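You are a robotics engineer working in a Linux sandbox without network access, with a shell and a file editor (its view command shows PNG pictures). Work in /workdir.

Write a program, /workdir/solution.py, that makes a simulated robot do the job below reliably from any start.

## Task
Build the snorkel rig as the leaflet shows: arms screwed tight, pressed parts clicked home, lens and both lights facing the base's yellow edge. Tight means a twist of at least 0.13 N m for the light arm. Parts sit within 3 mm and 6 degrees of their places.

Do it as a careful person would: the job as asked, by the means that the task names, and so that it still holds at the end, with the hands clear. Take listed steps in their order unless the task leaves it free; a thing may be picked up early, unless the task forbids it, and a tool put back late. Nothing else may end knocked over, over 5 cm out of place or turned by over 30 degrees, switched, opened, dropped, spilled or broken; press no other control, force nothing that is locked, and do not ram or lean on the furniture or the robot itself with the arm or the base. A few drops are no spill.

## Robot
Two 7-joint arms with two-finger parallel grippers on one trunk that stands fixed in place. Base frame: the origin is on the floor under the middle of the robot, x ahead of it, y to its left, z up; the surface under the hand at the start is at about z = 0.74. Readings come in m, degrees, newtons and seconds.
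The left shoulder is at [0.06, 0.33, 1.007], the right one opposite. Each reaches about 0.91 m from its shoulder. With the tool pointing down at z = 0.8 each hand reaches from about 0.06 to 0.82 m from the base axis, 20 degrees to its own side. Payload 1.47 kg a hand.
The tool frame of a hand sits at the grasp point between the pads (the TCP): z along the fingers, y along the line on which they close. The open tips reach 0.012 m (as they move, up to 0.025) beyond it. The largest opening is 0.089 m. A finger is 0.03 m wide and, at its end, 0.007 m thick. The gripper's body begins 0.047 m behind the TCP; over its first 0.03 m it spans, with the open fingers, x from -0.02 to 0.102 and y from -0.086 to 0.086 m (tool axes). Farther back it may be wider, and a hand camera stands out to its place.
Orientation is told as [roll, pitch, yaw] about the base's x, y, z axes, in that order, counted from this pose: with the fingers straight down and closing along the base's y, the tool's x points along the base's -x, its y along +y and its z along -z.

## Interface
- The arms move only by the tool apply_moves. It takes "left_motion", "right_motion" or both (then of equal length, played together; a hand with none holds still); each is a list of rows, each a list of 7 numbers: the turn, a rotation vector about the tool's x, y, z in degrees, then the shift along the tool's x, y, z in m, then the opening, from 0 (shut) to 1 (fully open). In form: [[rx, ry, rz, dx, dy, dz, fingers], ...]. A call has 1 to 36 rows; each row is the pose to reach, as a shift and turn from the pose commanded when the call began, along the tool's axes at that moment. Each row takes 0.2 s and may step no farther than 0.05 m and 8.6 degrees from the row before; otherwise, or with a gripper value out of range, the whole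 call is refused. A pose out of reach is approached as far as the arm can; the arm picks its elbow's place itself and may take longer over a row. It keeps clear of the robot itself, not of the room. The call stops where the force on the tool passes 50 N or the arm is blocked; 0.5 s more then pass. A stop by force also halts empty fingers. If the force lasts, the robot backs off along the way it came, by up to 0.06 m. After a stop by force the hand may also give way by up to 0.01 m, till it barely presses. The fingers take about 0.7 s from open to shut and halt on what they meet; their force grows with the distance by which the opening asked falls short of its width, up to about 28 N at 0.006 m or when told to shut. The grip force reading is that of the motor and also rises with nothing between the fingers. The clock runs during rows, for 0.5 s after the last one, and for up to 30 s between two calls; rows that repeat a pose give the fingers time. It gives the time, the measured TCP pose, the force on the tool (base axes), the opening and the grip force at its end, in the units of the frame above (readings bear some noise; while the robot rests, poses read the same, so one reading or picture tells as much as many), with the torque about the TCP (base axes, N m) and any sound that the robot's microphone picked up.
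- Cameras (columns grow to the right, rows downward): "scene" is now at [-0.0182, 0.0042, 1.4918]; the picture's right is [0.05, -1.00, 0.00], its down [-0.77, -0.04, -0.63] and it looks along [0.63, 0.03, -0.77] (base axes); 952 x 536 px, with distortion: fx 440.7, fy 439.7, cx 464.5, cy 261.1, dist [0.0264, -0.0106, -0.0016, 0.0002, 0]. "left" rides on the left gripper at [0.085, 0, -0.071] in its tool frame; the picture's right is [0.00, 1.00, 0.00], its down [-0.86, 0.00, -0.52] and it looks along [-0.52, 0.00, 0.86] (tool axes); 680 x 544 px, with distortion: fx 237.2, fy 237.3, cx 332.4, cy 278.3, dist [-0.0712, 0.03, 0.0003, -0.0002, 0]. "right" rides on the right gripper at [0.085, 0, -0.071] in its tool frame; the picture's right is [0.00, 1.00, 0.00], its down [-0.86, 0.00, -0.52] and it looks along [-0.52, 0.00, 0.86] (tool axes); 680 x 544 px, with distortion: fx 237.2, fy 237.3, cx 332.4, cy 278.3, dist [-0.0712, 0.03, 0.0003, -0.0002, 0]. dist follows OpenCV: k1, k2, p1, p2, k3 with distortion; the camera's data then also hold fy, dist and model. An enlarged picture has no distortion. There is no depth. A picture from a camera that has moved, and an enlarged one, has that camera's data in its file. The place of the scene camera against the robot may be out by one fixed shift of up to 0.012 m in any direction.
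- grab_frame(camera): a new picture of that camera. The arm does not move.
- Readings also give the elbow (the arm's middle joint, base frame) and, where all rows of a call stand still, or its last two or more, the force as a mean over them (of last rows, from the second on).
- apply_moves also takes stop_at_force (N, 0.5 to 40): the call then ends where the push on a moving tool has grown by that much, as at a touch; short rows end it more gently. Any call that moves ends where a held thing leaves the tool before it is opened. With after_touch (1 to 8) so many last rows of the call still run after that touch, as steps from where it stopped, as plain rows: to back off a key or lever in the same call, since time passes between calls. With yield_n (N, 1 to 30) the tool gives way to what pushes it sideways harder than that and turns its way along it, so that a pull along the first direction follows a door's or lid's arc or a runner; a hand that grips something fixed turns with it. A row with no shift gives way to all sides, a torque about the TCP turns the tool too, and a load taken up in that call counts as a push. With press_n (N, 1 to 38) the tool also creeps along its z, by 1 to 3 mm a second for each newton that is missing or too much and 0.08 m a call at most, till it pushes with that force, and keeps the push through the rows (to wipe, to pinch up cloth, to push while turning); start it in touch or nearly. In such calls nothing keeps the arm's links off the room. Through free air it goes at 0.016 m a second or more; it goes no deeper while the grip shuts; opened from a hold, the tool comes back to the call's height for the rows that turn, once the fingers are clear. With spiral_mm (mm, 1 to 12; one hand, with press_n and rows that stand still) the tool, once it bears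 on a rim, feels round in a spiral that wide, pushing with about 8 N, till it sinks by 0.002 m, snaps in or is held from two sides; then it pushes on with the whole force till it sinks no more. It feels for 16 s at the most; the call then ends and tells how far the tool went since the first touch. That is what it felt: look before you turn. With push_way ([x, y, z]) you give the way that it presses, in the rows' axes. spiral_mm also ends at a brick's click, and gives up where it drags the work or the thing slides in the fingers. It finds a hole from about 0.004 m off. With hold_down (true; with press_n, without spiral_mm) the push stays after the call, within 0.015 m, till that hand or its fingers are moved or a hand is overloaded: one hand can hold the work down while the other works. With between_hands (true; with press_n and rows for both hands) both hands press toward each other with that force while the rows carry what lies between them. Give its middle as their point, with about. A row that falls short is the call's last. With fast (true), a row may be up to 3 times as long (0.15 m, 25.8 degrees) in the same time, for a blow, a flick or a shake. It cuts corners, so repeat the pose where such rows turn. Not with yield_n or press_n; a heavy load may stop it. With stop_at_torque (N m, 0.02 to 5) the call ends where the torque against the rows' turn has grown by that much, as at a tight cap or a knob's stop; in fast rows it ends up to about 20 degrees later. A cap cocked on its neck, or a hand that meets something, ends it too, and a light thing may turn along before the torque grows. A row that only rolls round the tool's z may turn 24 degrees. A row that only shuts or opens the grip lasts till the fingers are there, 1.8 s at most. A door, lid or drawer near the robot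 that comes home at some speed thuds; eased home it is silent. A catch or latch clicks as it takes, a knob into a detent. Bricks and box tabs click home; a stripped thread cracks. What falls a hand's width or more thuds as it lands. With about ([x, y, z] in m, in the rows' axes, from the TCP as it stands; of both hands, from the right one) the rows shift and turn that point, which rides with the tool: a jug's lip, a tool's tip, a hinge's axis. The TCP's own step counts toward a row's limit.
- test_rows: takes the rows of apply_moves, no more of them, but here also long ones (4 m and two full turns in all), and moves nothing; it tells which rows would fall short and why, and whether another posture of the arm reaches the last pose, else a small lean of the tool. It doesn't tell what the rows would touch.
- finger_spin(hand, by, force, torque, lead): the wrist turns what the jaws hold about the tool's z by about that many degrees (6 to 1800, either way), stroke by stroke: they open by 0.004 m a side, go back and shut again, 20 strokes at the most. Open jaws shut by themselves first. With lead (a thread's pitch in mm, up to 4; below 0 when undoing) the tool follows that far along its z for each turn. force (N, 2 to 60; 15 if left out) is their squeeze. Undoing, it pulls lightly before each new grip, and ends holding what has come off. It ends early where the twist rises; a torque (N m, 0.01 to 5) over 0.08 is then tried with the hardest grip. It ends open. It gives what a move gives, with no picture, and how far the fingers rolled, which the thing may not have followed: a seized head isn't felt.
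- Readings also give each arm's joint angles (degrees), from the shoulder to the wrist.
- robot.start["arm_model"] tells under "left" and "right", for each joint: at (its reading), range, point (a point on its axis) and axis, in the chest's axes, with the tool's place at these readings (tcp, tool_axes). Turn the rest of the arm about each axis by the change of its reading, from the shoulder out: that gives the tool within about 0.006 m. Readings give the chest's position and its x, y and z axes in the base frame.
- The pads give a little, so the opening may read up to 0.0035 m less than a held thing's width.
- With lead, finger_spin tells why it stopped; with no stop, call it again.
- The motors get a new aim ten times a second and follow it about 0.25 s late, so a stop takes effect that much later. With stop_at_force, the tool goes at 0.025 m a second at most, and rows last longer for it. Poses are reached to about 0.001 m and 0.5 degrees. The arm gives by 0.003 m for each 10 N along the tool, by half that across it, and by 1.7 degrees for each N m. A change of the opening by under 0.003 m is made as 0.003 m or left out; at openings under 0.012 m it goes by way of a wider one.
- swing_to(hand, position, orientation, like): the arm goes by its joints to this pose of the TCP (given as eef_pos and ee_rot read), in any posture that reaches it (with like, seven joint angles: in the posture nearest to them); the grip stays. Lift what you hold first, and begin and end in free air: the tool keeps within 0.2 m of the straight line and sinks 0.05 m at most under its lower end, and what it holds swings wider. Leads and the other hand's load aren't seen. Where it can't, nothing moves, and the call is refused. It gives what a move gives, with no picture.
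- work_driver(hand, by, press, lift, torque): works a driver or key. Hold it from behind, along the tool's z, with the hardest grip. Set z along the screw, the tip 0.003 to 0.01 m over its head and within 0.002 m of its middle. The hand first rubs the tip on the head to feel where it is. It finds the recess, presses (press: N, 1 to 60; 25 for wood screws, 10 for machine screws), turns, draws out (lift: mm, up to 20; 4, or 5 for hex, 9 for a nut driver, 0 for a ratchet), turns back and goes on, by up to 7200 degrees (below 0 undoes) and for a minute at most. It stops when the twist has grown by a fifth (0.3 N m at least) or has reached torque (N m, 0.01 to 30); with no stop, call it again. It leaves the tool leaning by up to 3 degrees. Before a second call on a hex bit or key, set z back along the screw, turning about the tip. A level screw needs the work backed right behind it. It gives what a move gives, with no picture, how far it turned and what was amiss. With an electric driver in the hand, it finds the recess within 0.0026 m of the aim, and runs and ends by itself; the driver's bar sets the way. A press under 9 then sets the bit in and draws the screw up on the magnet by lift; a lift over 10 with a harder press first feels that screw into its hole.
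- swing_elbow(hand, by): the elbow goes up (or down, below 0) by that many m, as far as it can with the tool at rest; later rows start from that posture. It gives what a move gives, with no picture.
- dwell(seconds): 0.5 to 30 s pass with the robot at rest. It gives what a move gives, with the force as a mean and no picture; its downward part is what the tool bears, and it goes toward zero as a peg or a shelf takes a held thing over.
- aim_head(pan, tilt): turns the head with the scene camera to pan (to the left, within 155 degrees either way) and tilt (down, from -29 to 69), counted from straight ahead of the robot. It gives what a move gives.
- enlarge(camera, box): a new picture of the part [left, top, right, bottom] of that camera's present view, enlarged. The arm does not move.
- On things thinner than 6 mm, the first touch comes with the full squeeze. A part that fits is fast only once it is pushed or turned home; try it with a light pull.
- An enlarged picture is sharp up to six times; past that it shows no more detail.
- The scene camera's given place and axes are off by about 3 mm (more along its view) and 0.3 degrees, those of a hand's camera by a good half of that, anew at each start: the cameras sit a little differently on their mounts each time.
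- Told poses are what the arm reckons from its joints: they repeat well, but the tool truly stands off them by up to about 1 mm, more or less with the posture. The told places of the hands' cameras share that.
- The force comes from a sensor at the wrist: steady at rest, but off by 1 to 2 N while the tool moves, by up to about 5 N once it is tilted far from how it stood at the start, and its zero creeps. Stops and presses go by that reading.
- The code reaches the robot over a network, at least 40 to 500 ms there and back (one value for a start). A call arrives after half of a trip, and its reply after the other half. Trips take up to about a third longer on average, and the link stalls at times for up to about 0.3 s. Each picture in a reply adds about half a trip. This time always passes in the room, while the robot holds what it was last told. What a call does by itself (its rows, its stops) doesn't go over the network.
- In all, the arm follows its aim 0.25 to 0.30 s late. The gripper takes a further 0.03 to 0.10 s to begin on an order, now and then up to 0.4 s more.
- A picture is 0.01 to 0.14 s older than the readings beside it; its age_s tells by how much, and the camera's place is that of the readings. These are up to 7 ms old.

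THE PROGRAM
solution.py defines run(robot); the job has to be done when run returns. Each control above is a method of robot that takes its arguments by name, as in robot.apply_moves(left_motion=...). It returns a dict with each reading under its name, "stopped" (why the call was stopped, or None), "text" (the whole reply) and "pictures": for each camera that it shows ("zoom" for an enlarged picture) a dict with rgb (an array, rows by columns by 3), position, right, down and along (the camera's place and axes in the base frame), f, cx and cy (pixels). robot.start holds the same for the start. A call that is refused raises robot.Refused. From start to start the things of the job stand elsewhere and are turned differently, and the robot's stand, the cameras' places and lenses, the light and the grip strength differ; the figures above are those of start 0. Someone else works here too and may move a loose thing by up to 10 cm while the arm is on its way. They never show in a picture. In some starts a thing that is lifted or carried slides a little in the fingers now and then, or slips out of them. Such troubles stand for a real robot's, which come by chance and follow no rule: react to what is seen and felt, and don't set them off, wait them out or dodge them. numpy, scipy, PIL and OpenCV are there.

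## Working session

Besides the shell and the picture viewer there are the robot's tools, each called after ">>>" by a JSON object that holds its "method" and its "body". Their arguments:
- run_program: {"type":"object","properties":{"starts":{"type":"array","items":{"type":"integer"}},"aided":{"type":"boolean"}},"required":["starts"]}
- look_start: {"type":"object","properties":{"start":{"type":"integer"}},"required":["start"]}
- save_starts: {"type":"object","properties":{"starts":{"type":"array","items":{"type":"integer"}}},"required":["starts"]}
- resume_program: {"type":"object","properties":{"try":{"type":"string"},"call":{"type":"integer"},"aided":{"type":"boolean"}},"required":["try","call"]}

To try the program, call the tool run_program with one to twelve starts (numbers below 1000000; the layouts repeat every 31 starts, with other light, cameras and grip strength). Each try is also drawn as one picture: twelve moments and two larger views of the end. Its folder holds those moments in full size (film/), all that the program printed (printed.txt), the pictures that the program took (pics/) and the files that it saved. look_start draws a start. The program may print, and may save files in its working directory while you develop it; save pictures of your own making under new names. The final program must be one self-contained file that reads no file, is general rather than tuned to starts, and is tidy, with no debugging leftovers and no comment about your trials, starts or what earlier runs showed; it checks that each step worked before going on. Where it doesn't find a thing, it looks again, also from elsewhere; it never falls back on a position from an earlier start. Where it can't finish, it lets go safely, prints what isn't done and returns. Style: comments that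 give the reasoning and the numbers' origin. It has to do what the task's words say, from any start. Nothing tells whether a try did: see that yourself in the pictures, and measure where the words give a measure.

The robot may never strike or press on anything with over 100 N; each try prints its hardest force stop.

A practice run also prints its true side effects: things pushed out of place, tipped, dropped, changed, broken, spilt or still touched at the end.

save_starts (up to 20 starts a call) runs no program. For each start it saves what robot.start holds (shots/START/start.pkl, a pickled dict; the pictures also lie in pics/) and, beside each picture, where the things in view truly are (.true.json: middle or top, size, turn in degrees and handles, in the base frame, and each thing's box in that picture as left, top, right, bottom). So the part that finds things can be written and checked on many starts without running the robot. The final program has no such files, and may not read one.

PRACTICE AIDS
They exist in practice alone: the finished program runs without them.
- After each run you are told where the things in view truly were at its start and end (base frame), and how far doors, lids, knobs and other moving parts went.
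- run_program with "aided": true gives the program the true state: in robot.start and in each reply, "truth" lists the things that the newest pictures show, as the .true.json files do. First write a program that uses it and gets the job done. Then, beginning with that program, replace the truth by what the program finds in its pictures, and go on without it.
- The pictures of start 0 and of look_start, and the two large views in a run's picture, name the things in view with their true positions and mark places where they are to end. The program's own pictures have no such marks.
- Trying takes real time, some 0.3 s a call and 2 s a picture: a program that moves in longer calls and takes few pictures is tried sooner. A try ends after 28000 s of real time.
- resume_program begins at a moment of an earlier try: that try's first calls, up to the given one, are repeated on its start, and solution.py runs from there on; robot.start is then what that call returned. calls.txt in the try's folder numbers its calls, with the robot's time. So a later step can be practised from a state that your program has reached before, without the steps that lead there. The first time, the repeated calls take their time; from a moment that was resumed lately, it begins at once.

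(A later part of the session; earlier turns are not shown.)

```bash
cd /workdir; pkill -f t_logic.py; grep -c . /tmp/syn_a.txt; grep -i "fail\|error\|Traceback" /tmp/syn_a.txt | head; cat src/50_work.py
```

```text
51
91 194s bar FAIL(stage) Trouble('no hand gets at the next part') light[901,388] y-113 l80 light FAIL(fill) Trouble('no hand gets at the next part') light[901,388] y-113 l80
106 190s FAIL(stage) Trouble('no hand gets at the next part') float[957,356] y71 l0 FAIL(fill) Trouble('no hand gets at the next part') float[957,356] y71 l0
# ----------------------------------------------------------------------------------------------
# The work
# ----------------------------------------------------------------------------------------------

CATCH = 3 * MM  # a catch holds a part up by under 2 mm, a rim that it has missed by over 5 mm
UPRIGHT_REACH = 0.67  # from the shoulder, for a hand that points straight down from over a light arm's top
ATTEMPTS = 12  # at one seat; a slip or a moved part costs one each


class Builder:
    def __init__(self, robot):
        self.robot, self.bench = robot, Bench()
        self.hands = [Hand(robot, name) for name in ("left", "right")]
        self.head = self.last_overview = None
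        self.barred = []  # (hand, tool pose) pairs that have failed for the present seat
        self.errand = None  # the pair that a hand last set out for
        self.subject = None  # the thing that was last chosen for that seat

    # ---- Moving about

    def travel(self, hand, goal, purpose, opening=None):
        """Takes a hand through free air to a pose, once the other is home; tells whether it got there.

        If it doesn't, or couldn't go on to the pose that is the purpose of it, that one is barred.
        """
        cloud, self.errand = self.bench.cloud(), (hand, purpose)
        cramped = opening and opening > hand.opening + MM and clearance(hand, hand.aim, opening, cloud) < 3 * MM
        flipped = not hand.held and hand.joints[5] < 0  # a wrist that has bent the other way soon meets its limits
        self.park(None if cramped or flipped else hand)
        if opening:
            hand.set_opening(opening)
        poses = find_way(hand, goal, cloud)
        if poses and hand.reaches([*poses, purpose]) and hand.follow(poses):
            return True
        self.barred.append(self.errand)
        return False

    def park(self, but=None):
        for hand in self.hands:
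            if hand is not but and distance(hand.aim, hand.home) > 0.02:
                poses = find_way(hand, hand.home, self.bench.cloud())
                arrived = poses and hand.follow(poses)
                if not arrived and hand.aim[2, 3] < hand.home[2, 3]:
                    hand.grope((hand.home[2, 3] - hand.aim[2, 3]) * UP, 0.005)
                if not arrived or np.abs(hand.joints - HOME_JOINTS).max() > 45:
                    hand.swing_home()

    def hover(self, points, earlier=(), hands=None):
        """Brings an empty hand's camera to where it looks down on these points; gives that hand, or None.

        It likes to be 55 degrees away from the earlier views, which may take a slanting one. Where the
        place is too far, the hand stays nearer, and at last leans outward.
        """
        middle, cloud = points.mean(0), self.bench.cloud()
        tall = [body for body in self.bench.bodies() if body[0].gap(carry(inverse(body[1]), [middle])) > 0.01]
        options = []
        for hand, roll, height, (nearer, lean), ahead in itertools.product(
                hands or self.hands, range(-120, 121, 30), (0.1, 0.16, 0.24),
                ((0, 0), (0.06, 0), (0.12, 0), (0.12, 30)), (-0.04, 0.04)[:1 + bool(earlier)]):
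            inward = unit((hand.shoulder - middle) * (1, 1, 0))
            axes = tool_axes(hand.bearing(middle) + 180 + roll, lean * np.cross(UP, inward)[:2])
            T = pose(middle + height * UP + ahead * axes[:, 0] + nearer * inward, axes)
            if np.isfinite(hand.effort(T)):
                frame = hand.camera.frame(T)
                unseen = 1 - frame.shows(points[::max(1, len(points) // 40)], tall).mean()
                alike = max([np.cos(np.radians(55)), *(unit(frame.eye - middle) @ unit(each.view.eye - middle) for each in earlier)])
                options.append((hand.effort(T) + 8 * (height + nearer) + lean / 30 + 4 * unseen + 6 * alike, hand, T))
        roomy = (option for option in sorted(options, key=first) if clearance(*option[1:], WIDEST, cloud) > 0.02)
        for _, hand, T in itertools.islice(roomy, 0, 20, 4):
            if self.travel(hand, T, T, WIDEST):
                return hand
        return None

    # ---- Looking

    def overview(self, fine):
        """The table from the head, with both hands out of the way: in one picture, or finer in four."""
        self.park()
        self.head.whole.blockers = [hand.upper_arm() for hand in self.hands]
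        zone = level_grid((0.2, 1.11), (-0.75, 0.76), 0.1).reshape(-1, 3)
        if self.bench.rim is not None:
            zone = np.vstack([np.c_[self.bench.rim, np.full(4, z)] for z in (TABLE_Z, TABLE_Z + 0.05)])
        view = self.head.panorama(zone) if fine else self.head.look(zone)
        self.last_overview = Finder(view, self.head.table_rgb, np.array([0.6, 0, TABLE_Z]))
        return self.last_overview

    def survey(self):
        """Checks with the head that each thing is still at its place, and seeks those that aren't."""
        bench = self.bench
        sought = bench.review(self.overview(fine=False)) + bench.missing()
        if sought:
            finder, before = self.overview(fine=True), bench.base.pose
            if bench.base in sought:
                bench.seek(finder, [bench.base], FROM_AFAR)
                # With parts on it the base's two ends look alike, but a shove doesn't turn it right round.
                if angle_between(bench.base.pose, before) > 90:
                    bench.base.lay(bench.base.pose @ upright(0, 0, 0, 180))
            bench.seek(finder, [thing for thing in sought if thing is not bench.base], FROM_AFAR)
        bench.check_heading(self.last_overview.view)
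        self.note_strays()

    def note_strays(self):
        """While a part is missing, any odd patch in the last overview may be it, and is kept clear of."""
        bench = self.bench
        bench.strays = self.last_overview.strays(bench.bodies(), bench.rim) if bench.missing() else []

    def examine(self, hand, thing, radius=0.025):
        """Takes a loose thing's exact pose from the hand camera, about radius from where it was; gives its score."""
        view = hand.camera.look(carry(thing.pose, thing.kind.rough.hull), radius)
        return self.bench.pin_down(hand.camera.finder(view, thing.middle), thing, radius)

    def give_up_on(self, thing, believed):
        self.bench.mistaken.append((thing.kind, carry(believed, thing.kind.shape.middle)))
        thing.lose(believed)

    def inspect(self, hand, thing, radius=0.025):
        believed = thing.pose
        if self.examine(hand, thing, radius) < FOUND:
            self.give_up_on(thing, believed)
            raise Trouble(f"the {thing.kind.name} isn't where it was")

    def study(self, thing):
        """Looks at a loose thing till views from two sides agree, since one alone can suit a wrong pose;
        tells whether it is there."""
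        believed, score = thing.pose, FOUND * bool(thing.views)
        for _ in range(3):
            if len(thing.views) < 2 and (hand := self.hover(carry(thing.pose, thing.kind.rough.hull), thing.views)):
                score = self.examine(hand, thing)
        if score < FOUND:
            self.give_up_on(thing, believed)
        self.note_strays()
        return score >= FOUND

    def hunt(self, thing, seat=None):
        """Seeks with the hands' cameras what the head can't make out: at its seat, at odd patches, where it
        was lost, where its colour shows, round the rig that may hide it, and then all over the table."""
        bench, kind, finder, last = self.bench, thing.kind, self.last_overview, thing.last
        if seat and last is not None and np.hypot(*(last - seat.pose(bench))[:2, 3]) < 0.08:
            hand = self.hover(carry(seat.pose(bench), kind.rough.hull))
            if hand and self.verify(hand, thing, seat, felt=False):
                return self.note_strays()
        places = [points.mean(0) for points in bench.strays[:2] if len(points) > 20]
        places += [] if last is None else [carry(last, kind.shape.middle)]
        places += finder.seeds(kind, finder.rivals(kind, bench.bodies()), bench.rim)[:2]
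        places += [] if thing is bench.base else list(carry(bench.base.pose, [(0, 0.1, 0), (0, -0.1, 0)]))
        grid = level_grid((0.34, 0.8), (-0.6, 0.61), 0.2).reshape(-1, 3)
        places += sorted(grid[bench.inland(grid) > 0.04], key=lambda place: np.linalg.norm(place - (places or grid)[0]))
        for place in places:
            patch = level_grid(*[(-0.1, 0.11)] * 2, 0.05, 0).reshape(-1, 3) + (*place[:2], TABLE_Z + 0.03)
            if hand := self.hover(patch):
                close = hand.camera.finder(hand.camera.look(patch, 0.05), patch.mean(0))
                bench.seek(close, [thing], FROM_NEAR)
                if thing.loose is not None:
                    thing.views = [close]
                    if self.study(thing):
                        return
                    thing.last = last
        bench.mistaken = []
        raise Trouble(f"the {kind.name} is nowhere to be seen")

    def measure_hold(self, hand, views=(), good=0.85):
        """Takes from the hand camera how the part sits in the jaws; tells whether it has slid much.

        A slide is looked for unless the part scores well where it was.
        """
        kind, tool, before, others = hand.held.kind, hand.aim, hand.hold, self.bench.bodies()
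        views = [hand.camera.look(carry(tool @ before, kind.rough.hull), 0.015), *views]
        if kind.soft:
            fingers = [(finger_shape(round(hand.width / MM)), tool)]
            views = [view.narrowed(hand.opening / hand.width).place(view.pose, fingers) for view in views]
        finder = hand.camera.finder(views[0], carry(tool @ before, kind.shape.middle))
        pads, down = np.array([0, 0, tip_reach(hand.width) - 0.005]), unit(-tool[2, :3] * (1, 0, 1))
        # The pads fix the part along their closing line and against two of its turns, even when it slips.
        axes = tool[:3, :3] @ np.c_[np.cross(Y, down), Y, down]
        gripped = stiffness((0.4, 0.4, 0.7), (0.15, 0.3, 0.1), axes)
        sliding = stiffness((0.4, 0.15, 0.7), (0.3, 0.3, 2), axes)
        swivelling = stiffness((0.7, 4, 1.5), (2, 0.4, 2), axes)

        def fitted(spread, swivel=0, slide=0):
            """One view hardly tells a part that is turned and farther off from one that isn't. So the score
            has to pay for each mm and degree of slip, and least for a plain slide under the part's weight."""
            T = tool @ nudged(before, np.r_[0, np.radians(swivel), 0, slide * MM * down], pads)
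            T, _ = fit(views, [(kind.shape, T)], spread, 3 * MM, others)
            slip = offset_from(inverse(tool) @ T, before, pads)
            degrees, (aside, sunk) = np.degrees(abs(slip[1])), np.abs(slip[3:] @ np.c_[np.cross(Y, down), down]) / MM
            score = finder.score(kind, T, others)[0]
            return score - min(0.2, 0.015 * degrees + 0.025 * aside + 0.007 * sunk), score, inverse(tool) @ T, slip

        best = fitted(gripped)
        if best[0] < good:
            best = max(best, *(fitted(sliding, 0, slide) for slide in (0, 3, 6, 10, 15, 22)), key=first)
        if best[0] < 0.75:
            starts = itertools.product((0, -10, 10, -22, 22, -40, 40), (0, 5, 10))
            best = max(best, *(fitted(swivelling, *start) for start in starts), key=first)
        _, score, hold, slip = best
        if score < 0.3:
            raise Trouble(f"the {kind.name} can't be made out in the hand")
        hand.hold, slid = hold, np.linalg.norm(slip[3:]) > 3 * MM or np.linalg.norm(slip[:3]) > np.radians(3)
        if slid:
            hand.sunk += slip[5]
        return slid

    def has_slid(self, hand):
        """A thorough look at the hold. What can't be made out is lowered by feel alone."""
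        try:
            return self.measure_hold(hand, good=1.0)
        except Trouble:
            return False

    def locate_rig(self, views, others):
        """Takes the base's pose from all that is mounted on it, since a press may have shifted it."""
        bench = self.bench
        flat = upright(*bench.base.pose[:2, 3], TABLE_Z, yaw_of(bench.base.pose))
        rig = [(bench.base.kind.shape, flat), *bench.riders(bench.base, flat)]
        others = [*others, *(thing.body for thing in bench.placed(bench.base) if thing.seat is None)]
        best = (flat, 0.0)
        # Its 3 mm walls can hold a fit that is one edge out, above all along the base, where few edges tell.
        near = np.array([0 * X, X, -X, 2 * X, -2 * X, Y, -Y]) * 3 * MM
        for good, shifts in ((1, near), (0.55, level_grid(*[(-9 * MM, 10 * MM)] * 2, 6 * MM, 0).reshape(-1, 3))):
            if best[1] < good:
                best = max(best, best_fit(views, rig, shifts @ flat[:3, :3].T, RIG_ON_TABLE, 4 * MM, others), key=second)
        if best[1] < 0.3:
            raise Trouble("the base isn't where it was")
        bench.base.lay(best[0])

    def set_up(self):
        """Clears the head's view, learns where everything is, and sets the three cameras right."""
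        bench, base = self.bench, self.bench.base
        for hand in self.hands:
            if self.head is None:
                hand.camera.calibrate()
                hand.move(shifted(hand.aim, UP * max(0.0, 1.05 - hand.aim[2, 3])))
                hand.swing_home()
        self.robot.aim_head(pan=0, tilt=52)
        self.head = Camera(self.robot, "scene", self.robot.grab_frame(camera="scene")["pictures"]["scene"])
        finder = self.overview(fine=True)
        bench.find_table(finder)
        bench.seek(finder, [thing for thing in bench.things if thing.kind.name != "leaflet"], FROM_AFAR)
        self.note_strays()

        # The head's camera may be out by 12 mm and 0.3 degrees, or 24 mm on the table. A hand's look at the
        # base sets it right, and all that it saw.
        if base.pose is None:
            self.hunt(base)
        if not (hand := self.hover(carry(base.pose, base.kind.rough.hull))):
            raise Trouble("no hand gets over the base")
        self.inspect(hand, base, 0.035)
        self.park()
        view = self.head.look(carry(base.pose, base.kind.rough.hull), 0.03)
        shifts = level_grid(*[(-24 * MM, 25 * MM)] * 2, 6 * MM, 0).reshape(-1, 3)
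        T, met = best_fit([view], [base.body], shifts, stiffness(0.2, 8), 5 * MM, bench.bodies(base))
        if met < 0.4:
            raise Trouble("the base has been moved")
        told, true = view.pose, self.head.whole.place(base.pose @ inverse(T) @ view.pose).pose
        for thing in bench.placed(base):
            pixel = view.place(told).project(thing.middle)
            thing.lay(shifted(thing.pose, view.place(true).on_level(pixel, thing.middle[2])[0] - thing.middle))
< truncated lines 261-389 >
...        if route.found:
                    self.put_down(hand, route.end)
                elif spots := bench.free_spots():
                    place = spots[attempt % len(spots)]
                    self.put_down(hand, thing.kind.lying((hand.aim @ hand.hold)[:3, :3], *place))
        if any(hand.held for hand in self.hands):
            raise Trouble("there is nowhere to put a part down")

    def take_stock(self):
        """Begins a step, or takes it up again: after a failed attempt, how the part lies is not taken on trust."""
        self.clear_hands()
        self.survey()
        if self.subject and self.subject.loose is not None:
            self.subject.views = []
            self.study(self.subject)

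    def draw_near(self, seats):
        """Pulls the rig nearer by its bar, if one of these seats is beyond an upright hand."""
        base, width = self.bench.base, 0.028
        ways = [[(hand.shoulder - seat.pose(self.bench)[:3, 3]) * (1, 1, 0) for hand in self.hands] for seat in seats]
        way = max((min(each, key=np.linalg.norm) for each in ways), key=np.linalg.norm)
        if np.linalg.norm(way) < UPRIGHT_REACH:
            return
        self.take_stock()
        grasps = [base.pose @ pose((0, 0, 97 * MM + tip_reach(width)), tool_axes(yaw)) for yaw in (0, 180)]
        hand, grasp = min(itertools.product(self.hands, grasps), key=lambda pair: pair[0].effort(pair[1]))
        if not self.travel(hand, backed(grasp, STANDOFF), grasp, width + JAW_ROOM) or hand.grope(-STANDOFF * UP, 0.004):
            raise Trouble("no hand gets at the bar")
        hand.set_opening(0)
        hand.play(hand.steps([shifted(grasp, way - (UPRIGHT_REACH - 0.015) * unit(way))], 0.004))
        base.lay(shifted(base.pose, (hand.pose - grasp)[:3, 3] * (1, 1, 0)))
        hand.width = width
        self.let_go(hand, JAW_ROOM)

    def stage(self, seats):
        """Brings forward the parts that no arm would get at past the rig, once it has grown by these seats."""
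        bench = self.bench
        self.take_stock()
        growth = [carry(shifted(bench.base.pose @ seat.place, 0.02 * UP), seat.kind.cloud) for seat in seats]
        cut_off = bench.loose(*(seat.kind for seat in seats))
        cloud = np.vstack([bench.cloud(*cut_off), *growth])  # the parts won't be in each other's way for long
        for _ in range(10):
            cut_off = [thing for thing in cut_off if not Route(bench, self.hands, thing, None, cloud=cloud).found]
            if not cut_off:
                return
            thing, route = self.choose(cut_off, None)
            if self.take(thing, route):
                self.lift(route.hand, LIFT)
                self.clear_hands(growth)

    # ---- Mounting

    def lookout(self, hand, seat, tool):
        """The pose near a seat from which the camera sees most of its mouth past the held part."""
        bench, load = self.bench, (hand.held.kind.rough, hand.hold)
        receiver, cloud = seat.receiver.thing if seat.receiver else bench.base, bench.cloud()
        over = shifted(tool, (seat.travel + 0.02) * UP)
        room = min(0.01, clearance(hand, over, hand.opening, cloud, load)) - MM

        def merit(T):
            if not np.isfinite(hand.effort(T)) or clearance(hand, T, hand.opening, cloud, load) < room:
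                return -np.inf
            others = [(hand.held.kind.shape, T @ hand.hold), *bench.bodies(receiver)]
            points, _, weight, _ = hand.camera.frame(T).edges_of(*receiver.body, others, seat.zone(bench))
            nearest = np.linalg.norm(points[:, None] - seat.zone(bench)[0], axis=2).argmin(1)
            return np.bincount(nearest, weight, len(seat.mouths)).min()
        ahead = unit(tool[:3, 0] * (1, 1, 0))
        return max([over, *(shifted(over, turn(UP, a) @ ahead * 0.035) for a in range(90, 271, 45))], key=merit)

    def sight(self, hand, seat):
        """Measures the part in the hand and its seat with the same camera; tells whether the part has slid."""
        bench, kind = self.bench, hand.held.kind
        mouths, span = seat.zone(bench)
        wide = hand.camera.look(carry(bench.base.pose, bench.base.kind.rough.hull), 0.01)
        close = [hand.camera.look(np.vstack([mouth - span * UP / 2, mouth]), 0.8 * span) for mouth in mouths]
        slid = self.measure_hold(hand, close)
        load = (kind.shape, hand.aim @ hand.hold)
        self.locate_rig([wide, *close], [load])
        receiver = seat.receiver.thing if seat.receiver else bench.base
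        nominal = bench.base.pose @ seat.receiver.place if seat.receiver else bench.base.pose
        T, met = fit(close, [receiver.body], stiffness((0.15, 0.15, 0.5), (1, 1, 0.3)), 2 * MM,
                     [load, *bench.bodies(receiver)], nominal, seat.zone(bench))
        if met > 0.35 and seat.receiver:
            receiver.seat = inverse(bench.base.pose) @ T
        elif met > 0.35:
            receiver.lay(T)
        return slid

    def spiral(self, hand):
        """Feels round on the rim for the way in, lightly, since 7 N sideways would drag the base."""
        why = hand.play([hand.aim] * 3, press_n=5, spiral_mm=3, push_way=(-UP @ hand.aim[:3, :3]).tolist())
        return not re.search("slid|drag", str(why))

    def peck(self, hand, seat, level):
        """Seeks the way in by straight pushes. A spiral high on the rig would rock it and walk it round.

        A peg's chamfer and play take up 1.1 mm, so places 1.9 mm apart leave no gap.
        """
        middle = shifted(hand.aim, (level + seat.travel + 2.5 * MM - hand.aim[2, 3]) * UP)
        for radius, first_angle in ((1.9, 0), (3.3, 30), (3.8, 0)):
            for angle in range(first_angle, 360, 60):
                over = shifted(middle, turn(UP, angle) @ X * radius * MM)
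                hand.play([shifted(hand.aim, (over - hand.aim)[2, 3] * UP), over, over])
                hand.feel(-(seat.travel + 2.5 * MM) * UP, force=9)
                if hand.pose[2, 3] - level < seat.travel / 2:
                    return True
        return False

    def insert(self, hand, seat, level):
        """Lowers the part till the hand is at this level; tells whether it got as far as the catch or thread.

        A light touch stops it first. Then it pushes harder, as a chamfer or a snug fit may ask, and if that
        doesn't help it searches, once. A part that has slid down in the jaws only seems to be stuck.
        """
        enough, may_search = seat.travel - 2.5 * MM if seat.fixing == "screw" else CATCH, True
        for force in (4, *[9] * 7):
            before = hand.pose[2, 3] - level
            hand.feel(-(before + 2.5 * MM) * UP, force=force)
            if hand.pose[2, 3] - level < enough:
                return True
            if before - (hand.pose[2, 3] - level) > MM:
                hand.bear(0)
                continue
            hand.play([shifted(hand.pose, 0.5 * MM * UP)] * 2)
            if self.has_slid(hand) or not may_search or not (self.peck(hand, seat, level) if seat.aimed else self.spiral(hand)):
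                break
            may_search = False
        return False

    def press(self, hand):
        """Presses harder step by step till the catch clicks, as push fits take 6 to 30 N; tells whether it holds."""
        for push in (7, 13, 19, 25, 30, 34):
            if not hand.clicked:
                hand.bear(push)
        hand.bear(0)
        if hand.clicked:
            return True
        # No click was heard, so a pull has to tell; 4 N is too little to raise the base.
        hand.bear(-4)
        hand.bear(-4)
        holds = hand.load()[2] < -3
        hand.bear(0)
        return holds

    def screw(self, hand, seat, level):
        """Runs an arm down its thread; tells whether it came tight, and at the bottom."""
        axis = seat.pose(self.bench)[:3, 3]
        # The wrist turns about the tool's own axis, so that is where the arm has to be.
        if np.hypot(*hand.hold[:2, 3]) > 1.5 * MM or lean_of(hand.hold @ pose(rotation=HANGING)) > 2:
            hand.set_opening(hand.width + RELEASE)
            hand.move(pose((*axis[:2], hand.aim[2, 3]), tool_axes(yaw_and_lean(hand.aim)[0])))
        fresh, tight, turned = hand.pose[2, 3] - level > CATCH, False, 0
        for twist in TWISTS:
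            if not tight:
                tight, rolled = hand.spin(1440, twist)
                turned += rolled
        # The thread takes three turns. Tight within the first, it has started askew.
        if fresh and tight and turned < 360:
            hand.spin(-540, TWISTS[0])
            return False
        return tight

    def drive(self, hand, seat, level):
        """Takes the held part down into its seat, makes it fast and lets go; False if it sticks, still held."""
        thing, base, start, hand.clicked = hand.held, self.bench.base, hand.aim, False
        if not self.insert(hand, seat, level):
            return False
        # The part has found the seat, so that is where the rig is, whether it was misjudged or has been dragged.
        base.lay(shifted(base.pose, (hand.pose - start)[:3, 3] * (1, 1, 0)))
        if seat.fixing == "press" and not self.press(hand):
            return False
        felt = seat.fixing != "screw" or self.screw(hand, seat, level)
        thing.lose(shifted(seat.pose(self.bench), np.clip(hand.pose[2, 3] - level, 0, seat.travel) * UP))
        self.let_go(hand)
        self.verify(hand, thing, seat, felt)
        if seat.thing is None:
            raise Trouble(f"the {thing.kind.name} isn't home")
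        return True

    def mount(self, hand, seat, end):
        """Puts the held part in its seat, unless it has slid so much that this has to be planned anew."""
        bench = self.bench
        spin = inverse(seat.pose(bench)) @ end
        for _ in range(2):
            tool = seat.pose(bench) @ spin @ inverse(hand.hold)
            if not self.travel(hand, self.lookout(hand, seat, tool), tool) or self.sight(hand, seat):
                return
            tool = seat.pose(bench) @ spin @ inverse(hand.hold)
            hand.move(*(shifted(tool, (seat.travel + over) * UP) for over in (0.015, 0.003)), metres=0.015)
            hand.unloaded = hand.force
            if self.drive(hand, seat, tool[2, 3]):
                return
            self.lift(hand, tool[2, 3] + seat.travel + 0.015 - hand.aim[2, 3])
        self.barred.append((hand, tool))
        raise Trouble(f"the {seat.kind.name} doesn't go in")

    def verify(self, hand, thing, seat, felt):
        """Looks whether a part is in its seat, on its way in, or not there; tells whether it was seen.

        Unless it is plainly home it is also looked at from another side. If it was felt to go home,
        a poor sight of it will do; what has to be made fast counts only then.
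        """
        bench, kind, finders = self.bench, thing.kind, []
        home, others = seat.pose(bench), bench.bodies(thing)
        hull = carry(home, kind.rough.hull)
        points = np.vstack([hull, hull + min(seat.travel, 0.03) * UP])

        def fitted(rise):
            T, _ = fit([finder.view for finder in finders], [(kind.shape, shifted(home, rise * UP))],
                       stiffness((1, 1, 3), (0.4, 0.4, 3)), 4 * MM, others)
            return np.mean([finder.score(kind, T, others)[0] for finder in finders]) - 0.1 * (rise > 0), T

        while hand:
            finders.insert(0, hand.camera.finder(hand.camera.look(points, 0.012), hull.mean(0)))
            score, T = fitted(0)
            if score < 0.75:
                score, T = max(map(fitted, np.arange(0, seat.travel + 0.005, 0.005)), key=first)
            plain = score > FOUND and (T - home)[2, 3] < 4 * MM
            hand = None if plain or len(finders) > 1 else self.hover(points, finders)
        if score < (0.25 if felt else FOUND):
            return False
        rise = (T - home)[2, 3] if felt else seat.rise(bench, T)
        if felt if seat.fixing else rise < 4 * MM:
            thing.seat, seat.thing = inverse(bench.base.pose) @ home, thing
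        else:
            thing.lay(T, finders)
        return True

    def fill(self, seat):
        """Brings a part to this seat, by way of the table where it has to; each turn of the loop plans anew."""
        bench, goal = self.bench, seat
        self.take_stock()
        for thing in bench.missing():
            if thing.kind is seat.kind and seat.thing is None:
                self.hunt(thing, seat)
        for _ in range(30):
            if seat.thing:
                return
            if hand := next((hand for hand in self.hands if hand.held), None):
                route = Route(bench, self.hands, hand.held, goal, hand, self.barred)
                if not route.found:
                    break
                if route.final:
                    self.mount(hand, seat, route.end)
                else:
                    self.put_down(hand, route.end)
                continue
            parts = sorted(bench.loose(seat.kind), key=lambda thing: distance(thing.pose, seat.pose(bench)))
            thing, route = self.choose(parts, seat)
            hand, goal = route.hand, route.seat
            if self.take(thing, route):
                # A part that is already part of the way in is driven on from there.
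                rise = seat.rise(bench, hand.aim @ hand.hold) if goal else np.inf
                if rise > seat.mouths[0, 2] - 2 * MM or not self.drive(hand, seat, hand.aim[2, 3] - rise):
                    self.lift(hand, LIFT)
        if seat.thing is None:
            raise Trouble(f"no way takes the {seat.kind.name} home")

    def persist(self, step, *arguments):
        """Takes a step up again after each trouble; gives the last one if it never got through."""
        self.barred, self.subject, trouble = [], None, None
        self.bench.mistaken, self.bench.lane = [], np.zeros((0, 3))
        for _ in range(ATTEMPTS):
            try:
                return step(*arguments)
            except Exception as error:  # a refused call or a fit that breaks down is met like any Trouble
                trouble = error
                if isinstance(error, Blocked) and self.errand:
                    self.barred.append(self.errand)
        return trouble

    def build(self):
        seats = leaflet_seats()
        trouble = self.persist(self.set_up)
        for i, seat in enumerate(seats):
            if not trouble and seats[i - 1].kind.name == "bar":  # the arms come next, which double the rig's height
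                self.persist(self.draw_near, seats[i:i + 2])
                self.persist(self.stage, seats[i:])
            trouble = trouble or self.persist(self.fill, seat)
        self.persist(self.clear_hands)
        self.persist(self.park)
        if trouble:
            print(f"Stopped: {trouble}. Not mounted:", ", ".join(seat.kind.name for seat in seats if not seat.thing))
        else:
            print("The snorkel rig is built.")


def run(robot):
    Builder(robot).build()
```

```bash
cd /workdir; sed -n 258,392p src/50_work.py
```

```text
    # ---- Taking and leaving

    def in_the_way(self, thing):
        """The loose parts that keep a hand from a thing, the worst first. They are to be put outside that arm's lane."""
        bench = self.bench
        others = [other for other in bench.loose(*KINDS.values()) if other is not thing and other.kind.grasps]
        route = Route(bench, self.hands, thing, None, barred=self.barred, cloud=bench.cloud(thing, *others))
        if not route.found:
            return []
        bench.lane = np.linspace(thing.middle, route.hand.shoulder, 30)
        room = {other: min(room_to_take(route.hand, route.start @ route.grasp, route.width, carry(other.pose, other.kind.cloud)))
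                for other in others}
        return sorted((other for other in others if room[other] < 1.2 * MM), key=room.get)

    def choose(self, parts, seat):
        """The first of these parts that has a route to the seat, with that route.

        Failing that it is what lies in a part's way, or the part with any route to a free spot. A skew of
        20 degrees lets the hand lean more toward a far part, and so gains some 30 mm of reach.
        """
        def options():
            yield from ((thing, seat, 0) for thing in parts)
            studied = [thing for thing in parts if len(thing.views) > 1]  # any other may just be misjudged
            yield from ((other, None, 0) for thing in studied for other in self.in_the_way(thing))
            yield from itertools.product(studied, [None], (0, 20, -20))

        for thing, goal, skew in options():
            route = Route(self.bench, self.hands, thing, goal, barred=self.barred, skew=skew)
            if route.found:
                self.subject = thing
                return thing, route
        self.subject = min(parts, key=lambda thing: len(thing.views), default=None)
        self.barred = []
        raise Trouble("no hand gets at the next part")

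    def take(self, thing, route):
        """Shuts the route's hand on a loose thing; tells whether it did, or has first to plan anew."""
        hand, kind = route.hand, thing.kind
        # How an askew thing lies takes two views to tell, and its grasp's own view may be a poor one.
        if not thing.views and self.bench.rested(thing, thing.pose) is None:
            points = carry(thing.pose, kind.rough.hull)
            if looker := self.hover(points, hands=[hand]) or self.hover(points):
                self.inspect(looker, thing)
                return False
        thing.lay(route.start, thing.views)
        planned = route.start @ route.grasp
        opening = route.width + route.spread + JAW_ROOM
        if not self.travel(hand, backed(planned, STANDOFF), planned, opening):
            return False
        self.inspect(hand, thing)
        grasp = thing.pose @ route.grasp
        if distance(grasp, planned) > 0.008 or angle_between(grasp, planned) > 6:
            return False
        hand.move(backed(grasp, 0.04))
        hand.unloaded = hand.force
        try:
            if hand.grope(0.0375 * grasp[:3, 2], 0.004):
                self.barred.append((hand, grasp))
                raise Trouble(f"the hand met something over the {kind.name}")
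            # From so close a neighbour may hide the thing; then the look from farther back stands.
            earlier, score = (thing.pose, thing.views), self.examine(hand, thing, 0.008)
            moved = distance(thing.pose @ route.grasp, grasp) > 0.005 or angle_between(thing.pose @ route.grasp, grasp) > 8
            if moved and score >= SURE:
                raise Trouble(f"the {kind.name} has moved")
            if moved or score < FOUND:
                thing.lay(*earlier)
            grasp = thing.pose @ route.grasp
            hand.play([*hand.steps([grasp]), grasp])
            if hand.load()[2] > 3:
                hand.bear(0)
            hand.set_opening(0)
            if abs(hand.opening - route.width - route.spread / 2) > min(0.005, route.width / 2) + route.spread / 2:
                hand.set_opening(opening)
                thing.views = []
                raise Trouble(f"the jaws missed the {kind.name}")
        except Trouble:
            hand.move(backed(hand.aim, STANDOFF), metres=0.02)
            raise
        hand.held, hand.hold = thing, inverse(hand.aim) @ thing.pose @ route.twist
        hand.width, hand.firmness, hand.sunk = route.width, route.firm, 0.0
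        thing.lay(None)
        return True

    def lift(self, hand, least):
        """Draws the held part straight up, by least or till it is clear of all else.

        No part weighs 2 N, so with 4 N something hangs on it: then it goes back and is let go.
        """
        thing, start, cloud = hand.held, hand.aim, self.bench.cloud()
        for height in np.arange(least, least + 0.125, 0.01):
            if thing.kind.rough.gap(carry(inverse(shifted(start, height * UP) @ hand.hold), cloud)).min() > 3 * MM:
                break
        for _ in range(5):
            touched = hand.feel((start[2, 3] + height - hand.aim[2, 3]) * UP, 0.005, 4.5)
            if not touched and hand.load()[2] > -4:
                return
            if hand.load()[2] < -4:
                break
        hand.grope((start[2, 3] - hand.aim[2, 3]) * UP, 0.002)
        thing.lay(hand.aim @ hand.hold)
        self.barred.append((hand, start))
        self.let_go(hand)
        raise Trouble(f"the {thing.kind.name} is caught")

    def let_go(self, hand, room=RELEASE):
        hand.held = None
        hand.set_opening(hand.width + room)
        hand.move(backed(hand.aim, 0.05), metres=0.015)

    def put_down(self, hand, place):
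        """Stands the held thing on the table, unless it has slid so much that this has to be planned anew."""
        thing, tool = hand.held, place @ inverse(hand.hold)
        if not self.travel(hand, shifted(tool, 0.025 * UP), tool) or self.has_slid(hand):
            return
        hand.move(shifted(place @ inverse(hand.hold), 0.02 * UP), metres=0.015)
        if not hand.grope(-0.016 * UP, 0.004):
            hand.grope(-0.006 * UP, 0.001)
        thing.lay(place)
        self.let_go(hand, JAW_ROOM)
        self.inspect(hand, thing)

    def clear_hands(self, growth=()):
        """Puts down whatever is held: in a stable way if that can be done, else as it hangs."""
        bench = self.bench
        for hand, attempt in itertools.product(self.hands, range(8)):
            if thing := hand.held:
                route = Route(bench, self.hands, thing, None, hand, self.barred, np.vstack([bench.cloud(), *growth]))
                if route.found:
                    self.put_down(hand, route.end)
                elif spots := bench.free_spots():
                    place = spots[attempt % len(spots)]
                    self.put_down(hand, thing.kind.lying((hand.aim @ hand.hold)[:3, :3], *place))
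        if any(hand.held for hand in self.hands):
            raise Trouble("there is nowhere to put a part down")
```

```bash
cd /workdir; cat dev/lg; dev/lg 032_start132 | awk '$1+0>=1060' | cut -c1-200 | head -150
```

```text
#!/bin/bash
# lg RUN
grep -v "text: \[\]" /workdir/runs/$1/log.txt | grep -v "route.*held.* [lr][0-9]*([0-9.]*)d[0-9]*w[0-9]*$" | sed 's/stopped in row [0-9]* ([a-z]* hand)://; s/; the commanded.*//; s/  */ /g; s/\[ /[/g; s/\. / /g; s/\.\]/]/g; s/-0\([] ]\)/0\1/g; s/^\[\([0-9]*\)s c\([0-9]*\)\]/\1c\2/' | cut -c1-${W:-220}
1072c472 go l [463 49 1014]y-169l[2 -10] 5s 
1072c475 hold light w62.2 d[0.4 -0.2 0.2]r[0 -0.9 0.2] [0.83 0.81] #109
1072c475 rig d[2.3 -1.4 1.9]r[-0.1 -0.1 -0.6] met0.67/23 #110
1072c475 mouth arm d[0.4 -0.6 0 ]r[0 0 0] met0.58 #111
1092c477 apply l d[-0.2 -0.1 -2.4] F[1.3, 0.4, -1.0] Tz0.01 w62.2 
1093c478 apply l d[-0.1 -0.3 -3 ] F[1.0, 1.0, 2.1] Tz0.01 w62.2 
1094c479 apply l d[-0.1 -0.4 -3 ] F[-0.1, 2.6, 8.1] Tz0.03 w62.2 
1095c480 apply l d[-0.1 -0.5 -3 ] F[-0.9, 2.8, 12.9] Tz0.03 w62.2 
1096c481 apply l d[-0.1 -0.8 -3 ] F[-1.8, 4.5, 18.0] Tz0.04 w62.2 
1097c482 apply l d[0 -0.8 -3.1] F[-2.6, 5.0, 23.0] Tz0.05 w62.2 
1098c483 apply l d[0 -0.5 -4.9] F[-0.6, 3.4, 24.0] Tz0.03 w62.2 
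1099c484 apply l d[0 -0.2 -4.8] F[2.8, -1.9, 10.6] Tz0.0 w62.2 
1100c485 apply l d[-0.8 1.1 -4.9] F[3.0, -0.8, 3.0] Tz0.0 w62.2 
1101c486 apply l d[-1.3 1.6 -4.9] F[1.0, 0.8, 0.5] Tz0.02 w62.2 
1102c487 apply l d[-1.2 1.8 -4.2] F[1.2, 0.4, -0.8] Tz0.01 w62.2 
1102c487 STUCK
1105c490 go l [465 47 1016]y-169l[2 -11] 1s 
1105c493 hold light w62.2 d[0.5 0 -2.1]r[0.3 0 0.4] [0.75 0.82] #112
1105c493 rig d[0.7 1 0 ]r[0.2 -0.1 -0.2] met0.68/7 #113
1105c493 mouth arm d[0.4 -0.6 0 ]r[0 0 0] met0.64 #114
1115c495 apply l d[-0.4 -0.3 -2.5] F[1.3, 0.6, -0.9] Tz0.01 w62.2 
1116c496 apply l d[-0.2 -0.5 -2.7] F[1.0, 1.2, 2.6] Tz0.0 w62.2 
1117c497 apply l d[-0.2 -0.6 -2.7] F[-0.2, 2.8, 8.1] Tz0.02 w62.2 
1118c498 apply l d[-0.3 -0.6 -2.8] F[-0.8, 3.1, 13.0] Tz0.03 w62.2 
1119c499 apply l d[-0.2 -0.8 -2.8] F[-1.9, 4.7, 18.3] Tz0.03 w62.2 
1120c500 apply l d[-0.2 -0.7 -2.8] F[-2.8, 5.0, 23.1] Tz0.04 w62.2 
1121c501 apply l d[0 -0.3 -5.2] F[-2.0, 3.6, 24.0] Tz0.04 w62.2 
1122c502 apply l d[-0.2 0 -5.1] F[4.5, -1.9, 10.7] Tz-0.03 w62.2 
1123c503 apply l d[-0.9 1.5 -5.2] F[2.7, -0.5, 3.4] Tz0.0 w62.2 
1124c504 apply l d[-1.4 1.9 -5.2] F[0.8, 0.8, 0.2] Tz0.01 w62.2 
1125c505 apply l d[-1.5 1.9 -4.6] F[1.3, 0.4, -1.1] Tz0.01 w62.2 
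1125c505 STUCK
1127c506 TROUBLE the light doesn't go in
1127c506 ===== light [-100 0 207.5] cpu301
1132c508 go l [398 201 801]y150l[-6 -9] 4s 
1132c509 hold light w62.2 d[0.2 0 -2.4]r[0.2 0 0 ] [0.78 0.89] #115
1139c515 inspect light l [380.2 212.4 751.1]y153.7l80.0 d[0 2.2 -7.7]r[38.1 70.3 2.8] 0.95 n1 #116
1145c517 STUDY light
1151c520 go l [364 222 855]y160l[0 0] 5s 
1151c521 inspect light l [380 212.1 751.1]y153.9l80.0 d[-0.1 -0.3 0 ]r[0 0 0.1] 0.92 n1 #117
1166c526 go r [336 179 855]y-32l[0 0] 16s 
1166c527 inspect light r [377.6 211.9 746.6]y152.0l80.2 d[-2.5 -0.4 -4.6]r[-0.1 0.3 -0.5] 0.72 n2 #118
1166c527 ROUTE light 2.0s l0(0.5)d16w62 l0(0.8)d16w62 l40(1.5)d16w62 l40(2.7)d16w62
1189c531 go l [403 199 826]y153l[0 0] 22s 
1189c532 inspect light l [380.2 212.2 751.5]y154.7l79.9 d[2.6 0.5 5.1]r[0.2 -0.5 0.4] 0.74 n3 #119
1200c535 inspect light l d[-0.2 0.2 -0.5]r[0 0.2 0 ] 0.75 n3 #120
1211c538 ROUTE light held 0.8s l0(0.8)d16w62 l40(1.5)d16w62 l40(2.7)d16w62
1216c540 go l [500 206 796]y-90l[0 0] 5s 
1216c541 hold light w62.2 d[0 0 0.1]r[-0.1 0.1 0.1] [0.91 0.91] #121
1226c548 inspect light l [499.8 177.5 751.9]y-90.0l80.1 d[0 -0.2 0.5]r[-0.1 0 0.2] 0.94 n1 #122
1226c548 route light 0.2s l40(1.5)d16w62 l40(2.7)d16w62
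1234c550 NEAR l wrist off 57 gap 197 [499 256 815]y90l[-40 0] [-87 99 89 128 -67 69 -53]
1234c550 go l [500 256 816]y90l[-40 0] 8s 
1234c551 inspect light l [499.8 177 751.3]y-90.7l80.1 d[0 -0.5 0 ]r[-0.1 -0.1 -0.1] 0.93 n2 #123
1235c552 NEAR l wrist off 58 gap 180 [498 242 800]y90l[-40 0] [-86 100 86 128 -69 67 -53]
1238c554 inspect light l d[0 0.2 0.1]r[-0.1 0.2 0 ] 0.92 n3 #124
1250c559 go l [525 58 1021]y10l[7 -39] 6s 
1250c562 hold light w62.2 d[0.2 0 0.3]r[-0.2 0 0 ] [0.95] #125
1250c562 rig d[0 -1.4 0.5]r[0 0.1 1.4] met0.68/7 #126
1250c562 mouth arm d[-0.2 0.2 -0.4]r[0 0 0] met0.87 #127
1256c564 apply l d[-0.4 -0.8 0.6] F[0.7, 0.8, 0.4] Tz-0.03 w62.2 FORCE 
1257c565 apply l d[-0.4 -0.9 0.5] F[1.0, 1.1, 2.7] Tz-0.03 w62.2 
1258c566 apply l d[-0.2 -0.9 0.4] F[-0.5, 0.9, 6.1] Tz-0.02 w62.2 
1259c567 apply l d[-0.2 -1 0.3] F[-1.8, 2.9, 11.5] Tz0.01 w62.2 
1260c568 apply l d[-0.4 -0.9 0.2] F[-2.2, 3.1, 16.4] Tz0.02 w62.2 
1261c569 apply l d[0.1 -0.8 -0.6] F[-4.2, 4.3, 18.9] Tz0.04 w62.2 {'heard': 'snap'}
1262c570 apply l d[-0.1 -0.5 -0.6] F[2.8, -0.2, 10.8] Tz-0.01 w62.2 
1266c573 verify light seated d[-0.1 -0.8 -0.6]r[0.1 -0.5 -0.1] [0.95 0.95 1 ] #128
1266c573 ===== light [100 0 207.5] cpu342
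1273c575 HEADING d[-1.7 3.5 0 ]r[0 0 -1.6] [0.42 0.67] 
1273c575 route light 0.3s l36(1.9)d16w62 l40(2.5)d16w62
1283c578 go l [455 395 866]y-171l[0 0] 10s 
1283c579 inspect light l [497.3 389.1 743.4]y-119.6l32.4 d[2.5 0.3 -4.3]r[38 -22.1 1.4] 0.94 n1 #129
1283c579 route light 0.3s l22(0.8)d16w62 l10(0.7)d16w62
1290c582 go l [518 428 837]y-119l[-20 10] 7s 
1290c583 inspect light l [496.8 389.4 743.9]y-119.1l32.3 d[-0.2 0.2 0.5]r[0.4 0.7 0 ] 0.79 n2 #130
1301c586 inspect light l d[-1.1 1 -0.8]r[4 -1.8 0 ] 0.87 n3 #131
1312c591 go l [267 13 1022]y-170l[2 -10] 5s 
1312c594 hold light w62.2 d[0.2 -0.1 0.1]r[-0.3 -0.1 0.3] [0.86] #132
1312c594 rig d[0.2 -0.4 -0.7]r[0 0.1 0.5] met0.69/7 #133
1312c594 mouth arm d[1.7 1.2 -0.2]r[0 0 0] met0.91 #134
1320c596 apply l d[-0.7 -0.6 -1.7] F[0.7, 0.6, -1.3] Tz-0.01 w62.2 FORCE 
1321c597 apply l d[-0.7 -0.9 -2 ] F[0.5, 1.2, 2.4] Tz0.0 w62.2 
1322c598 apply l d[-0.7 -0.9 -2 ] F[0.1, 1.3, 7.7] Tz0.01 w62.2 
1323c599 apply l d[-0.6 -1 -2 ] F[-1.1, 4.2, 14.1] Tz0.0 w62.2 
1324c600 apply l d[-0.4 -1.1 -2.1] F[-1.2, 4.9, 18.0] Tz0.0 w62.2 
1325c601 apply l d[-0.3 -1 -2.6] F[-1.4, 3.7, 22.3] Tz0.0 w62.2 
1326c602 apply l d[0.2 -1.1 -5.4] F[-0.8, 3.8, 22.5] Tz0.0 w62.2 
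1327c603 apply l d[0 -0.5 -5.3] F[2.1, -2.7, 7.4] Tz0.01 w62.2 
1328c604 apply l d[-0.8 1.1 -5.4] F[2.3, -0.5, 2.2] Tz0.01 w62.2 
1329c605 apply l d[-1 1.3 -5.1] F[0.9, 0.4, -1.2] Tz0.01 w62.2 
1330c606 apply l d[-0.8 1 -4.6] F[0.9, 0.4, -1.2] Tz0.01 w62.2 
1330c606 STUCK
1334c609 go l [267 11 1022]y-169l[2 -10] 1s 
1334c612 SLID hold light w62.2 d[0.5 0 -3.3]r[0.4 0 -0.2] [0.71 0.88] #135
1334c612 rig d[0.9 0.4 0 ]r[0 0 -0.1] met0.72/7 #136
1334c612 mouth arm d[1.7 1.1 -0.1]r[0 0 0] met0.89 #137
1339c614 go l [268 12 1019]y-169l[2 -10] 6s 
1339c617 hold light w62.2 d[0 0 0]r[0.2 0 0.1] [0.87] #138
1339c617 rig d[0.1 -1.7 0.2]r[-0.3 -0.1 -0.1] met0.71/7 #139
1339c617 mouth arm d[1.6 1.1 -0.1]r[0 0 0] met0.87 #140
1347c619 apply l d[-0.3 -0.8 -2.3] F[0.7, 0.6, -1.2] Tz0.0 w62.2 
1348c620 apply l d[-0.4 -0.8 -2.3] F[0.1, 2.3, 3.7] Tz-0.01 w62.2 
1349c621 apply l d[-0.4 -0.8 -2.3] F[-0.3, 1.9, 7.1] Tz0.01 w62.2 
1350c622 apply l d[-0.3 -0.9 -2.3] F[-1.0, 4.2, 13.1] Tz0.0 w62.2 
1351c623 apply l d[-0.3 -1 -2.3] F[-1.8, 4.9, 18.6] Tz0.01 w62.2 
1352c624 apply l d[0 -1.3 -3.2] F[-1.8, 6.0, 23.4] Tz0.01 w62.2 
1353c625 apply l d[0.2 -1 -5.9] F[0.2, 3.7, 22.8] Tz0.01 w62.2 
1354c626 apply l d[0.2 -0.5 -5.9] F[2.7, -2.6, 9.1] Tz-0.02 w62.2 
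1356c627 apply l d[-0.4 1.3 -5.8] F[2.0, -0.9, 2.7] Tz0.0 w62.2 
1356c628 apply l d[-0.7 1.8 -5.1] F[0.7, 0.4, -1.4] Tz-0.01 w62.2 
1358c629 apply l d[-0.7 1.7 -5 ] F[0.8, 0.4, -1.4] Tz0.0 w62.2 
1358c629 STUCK
1361c632 go l [267 11 1019]y-169l[1 -10] 1s 
1361c635 SLID hold light w62.2 d[0.6 0 -3.4]r[0.2 0 0 ] [0.71 0.87] #141
1361c635 rig d[-0.2 2.1 0 ]r[0.4 0.1 0.1] met0.73/7 #142
1361c635 mouth arm d[1.7 1.1 -0.1]r[0 0 0] met0.88 #143
1366c637 go l [268 11 1015]y-169l[1 -10] 6s 
1366c640 hold light w62.2 d[0 0 0]r[0.1 0 0.1] [0.87] #144
1366c640 rig d[-0.3 1.8 0.2]r[0.1 0 0.1] met0.73/7 #145
1366c640 mouth arm d[1.7 1.1 -0.1]r[0 0 0] met0.86 #146
1375c642 apply l d[0 -0.7 -1.9] F[0.8, 0.6, -1.3] Tz-0.01 w62.2 
1376c643 apply l d[0 -0.9 -2.4] F[0.4, 1.8, 2.4] Tz0.01 w62.2 
1377c644 apply l d[0.1 -1.2 -2.5] F[-0.5, 3.7, 7.6] Tz0.02 w62.2 
1378c645 apply l d[0.1 -1.3 -2.5] F[-1.3, 4.7, 13.2] Tz0.03 w62.2 
1379c646 apply l d[0.1 -1.3 -2.5] F[-2.1, 5.2, 18.6] Tz0.03 w62.2 
1380c647 apply l d[0 -1 -2.7] F[-0.7, 5.9, 23.6] Tz0.02 w62.2 
1381c648 apply l d[0.1 -1.1 -5.7] F[0.2, 3.7, 23.1] Tz0.0 w62.2 
1382c649 apply l d[0 0.1 -5.6] F[2.3, -2.7, 7.5] Tz-0.02 w62.2 
1383c650 apply l d[-0.5 1.1 -5.9] F[1.7, -0.4, 2.7] Tz0.0 w62.2 
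1384c651 apply l d[-0.9 1.6 -5.5] F[0.8, 0.4, -1.4] Tz0.01 w62.2 
1385c652 apply l d[-0.8 1.6 -5 ] F[0.9, 0.6, -1.4] Tz-0.01 w62.2 
1385c652 STUCK
1388c655 go l [267 11 1015]y-169l[2 -10] 1s 
1388c658 SLID hold light w62.2 d[0.4 0 -3.4]r[-0.1 0 0.1] [0.67 0.86] #147
1388c658 rig d[1 -2.2 0.2]r[-0.5 -0.1 -0.2] met0.72/7 #148
1388c658 mouth arm d[1.7 1.2 -0.1]r[0 0 0] met0.85 #149
1394c660 go l [268 12 1012]y-169l[1 -10] 6s 
1394c663 hold light w62.2 d[0 0 0]r[0 0 0] [0.83 0.83] #150
1394c663 rig d[-0.5 0.6 -0.1]r[0.1 0 0 ] met0.71/7 #151
1394c663 mouth arm d[1.7 1.2 -0.2]r[0 0 0] met0.87 #152
1402c665 apply l d[-0.3 -0.6 -2.5] F[0.8, 0.9, -0.6] Tz0.0 w62.2 
1404c666 apply l d[-0.4 -0.7 -2.5] F[0.6, 1.2, 2.3] Tz0.0 w62.2 
1404c667 apply l d[-0.4 -0.9 -2.5] F[-0.2, 3.7, 8.6] Tz0.03 w62.2 
1406c668 apply l d[-0.4 -0.9 -2.5] F[-1.0, 4.3, 13.9] Tz0.03 w62.2 
1407c669 apply l d[-0.4 -1 -2.5] F[-1.6, 5.3, 19.4] Tz0.04 w62.2 
1408c670 apply l d[-0.3 -1.1 -3 ] F[-2.2, 6.0, 23.7] Tz0.03 w62.2 
1409c671 apply l d[-0.1 -0.8 -5.9] F[-0.2, 4.1, 21.4] Tz0.02 w62.2 
1410c672 apply l d[-0.3 -0.1 -5.7] F[2.3, -2.5, 7.4] Tz-0.01 w62.2 
1411c673 apply l d[-0.9 1.2 -5.8] F[1.6, 0.6, 3.3] Tz0.01 w62.2 
```

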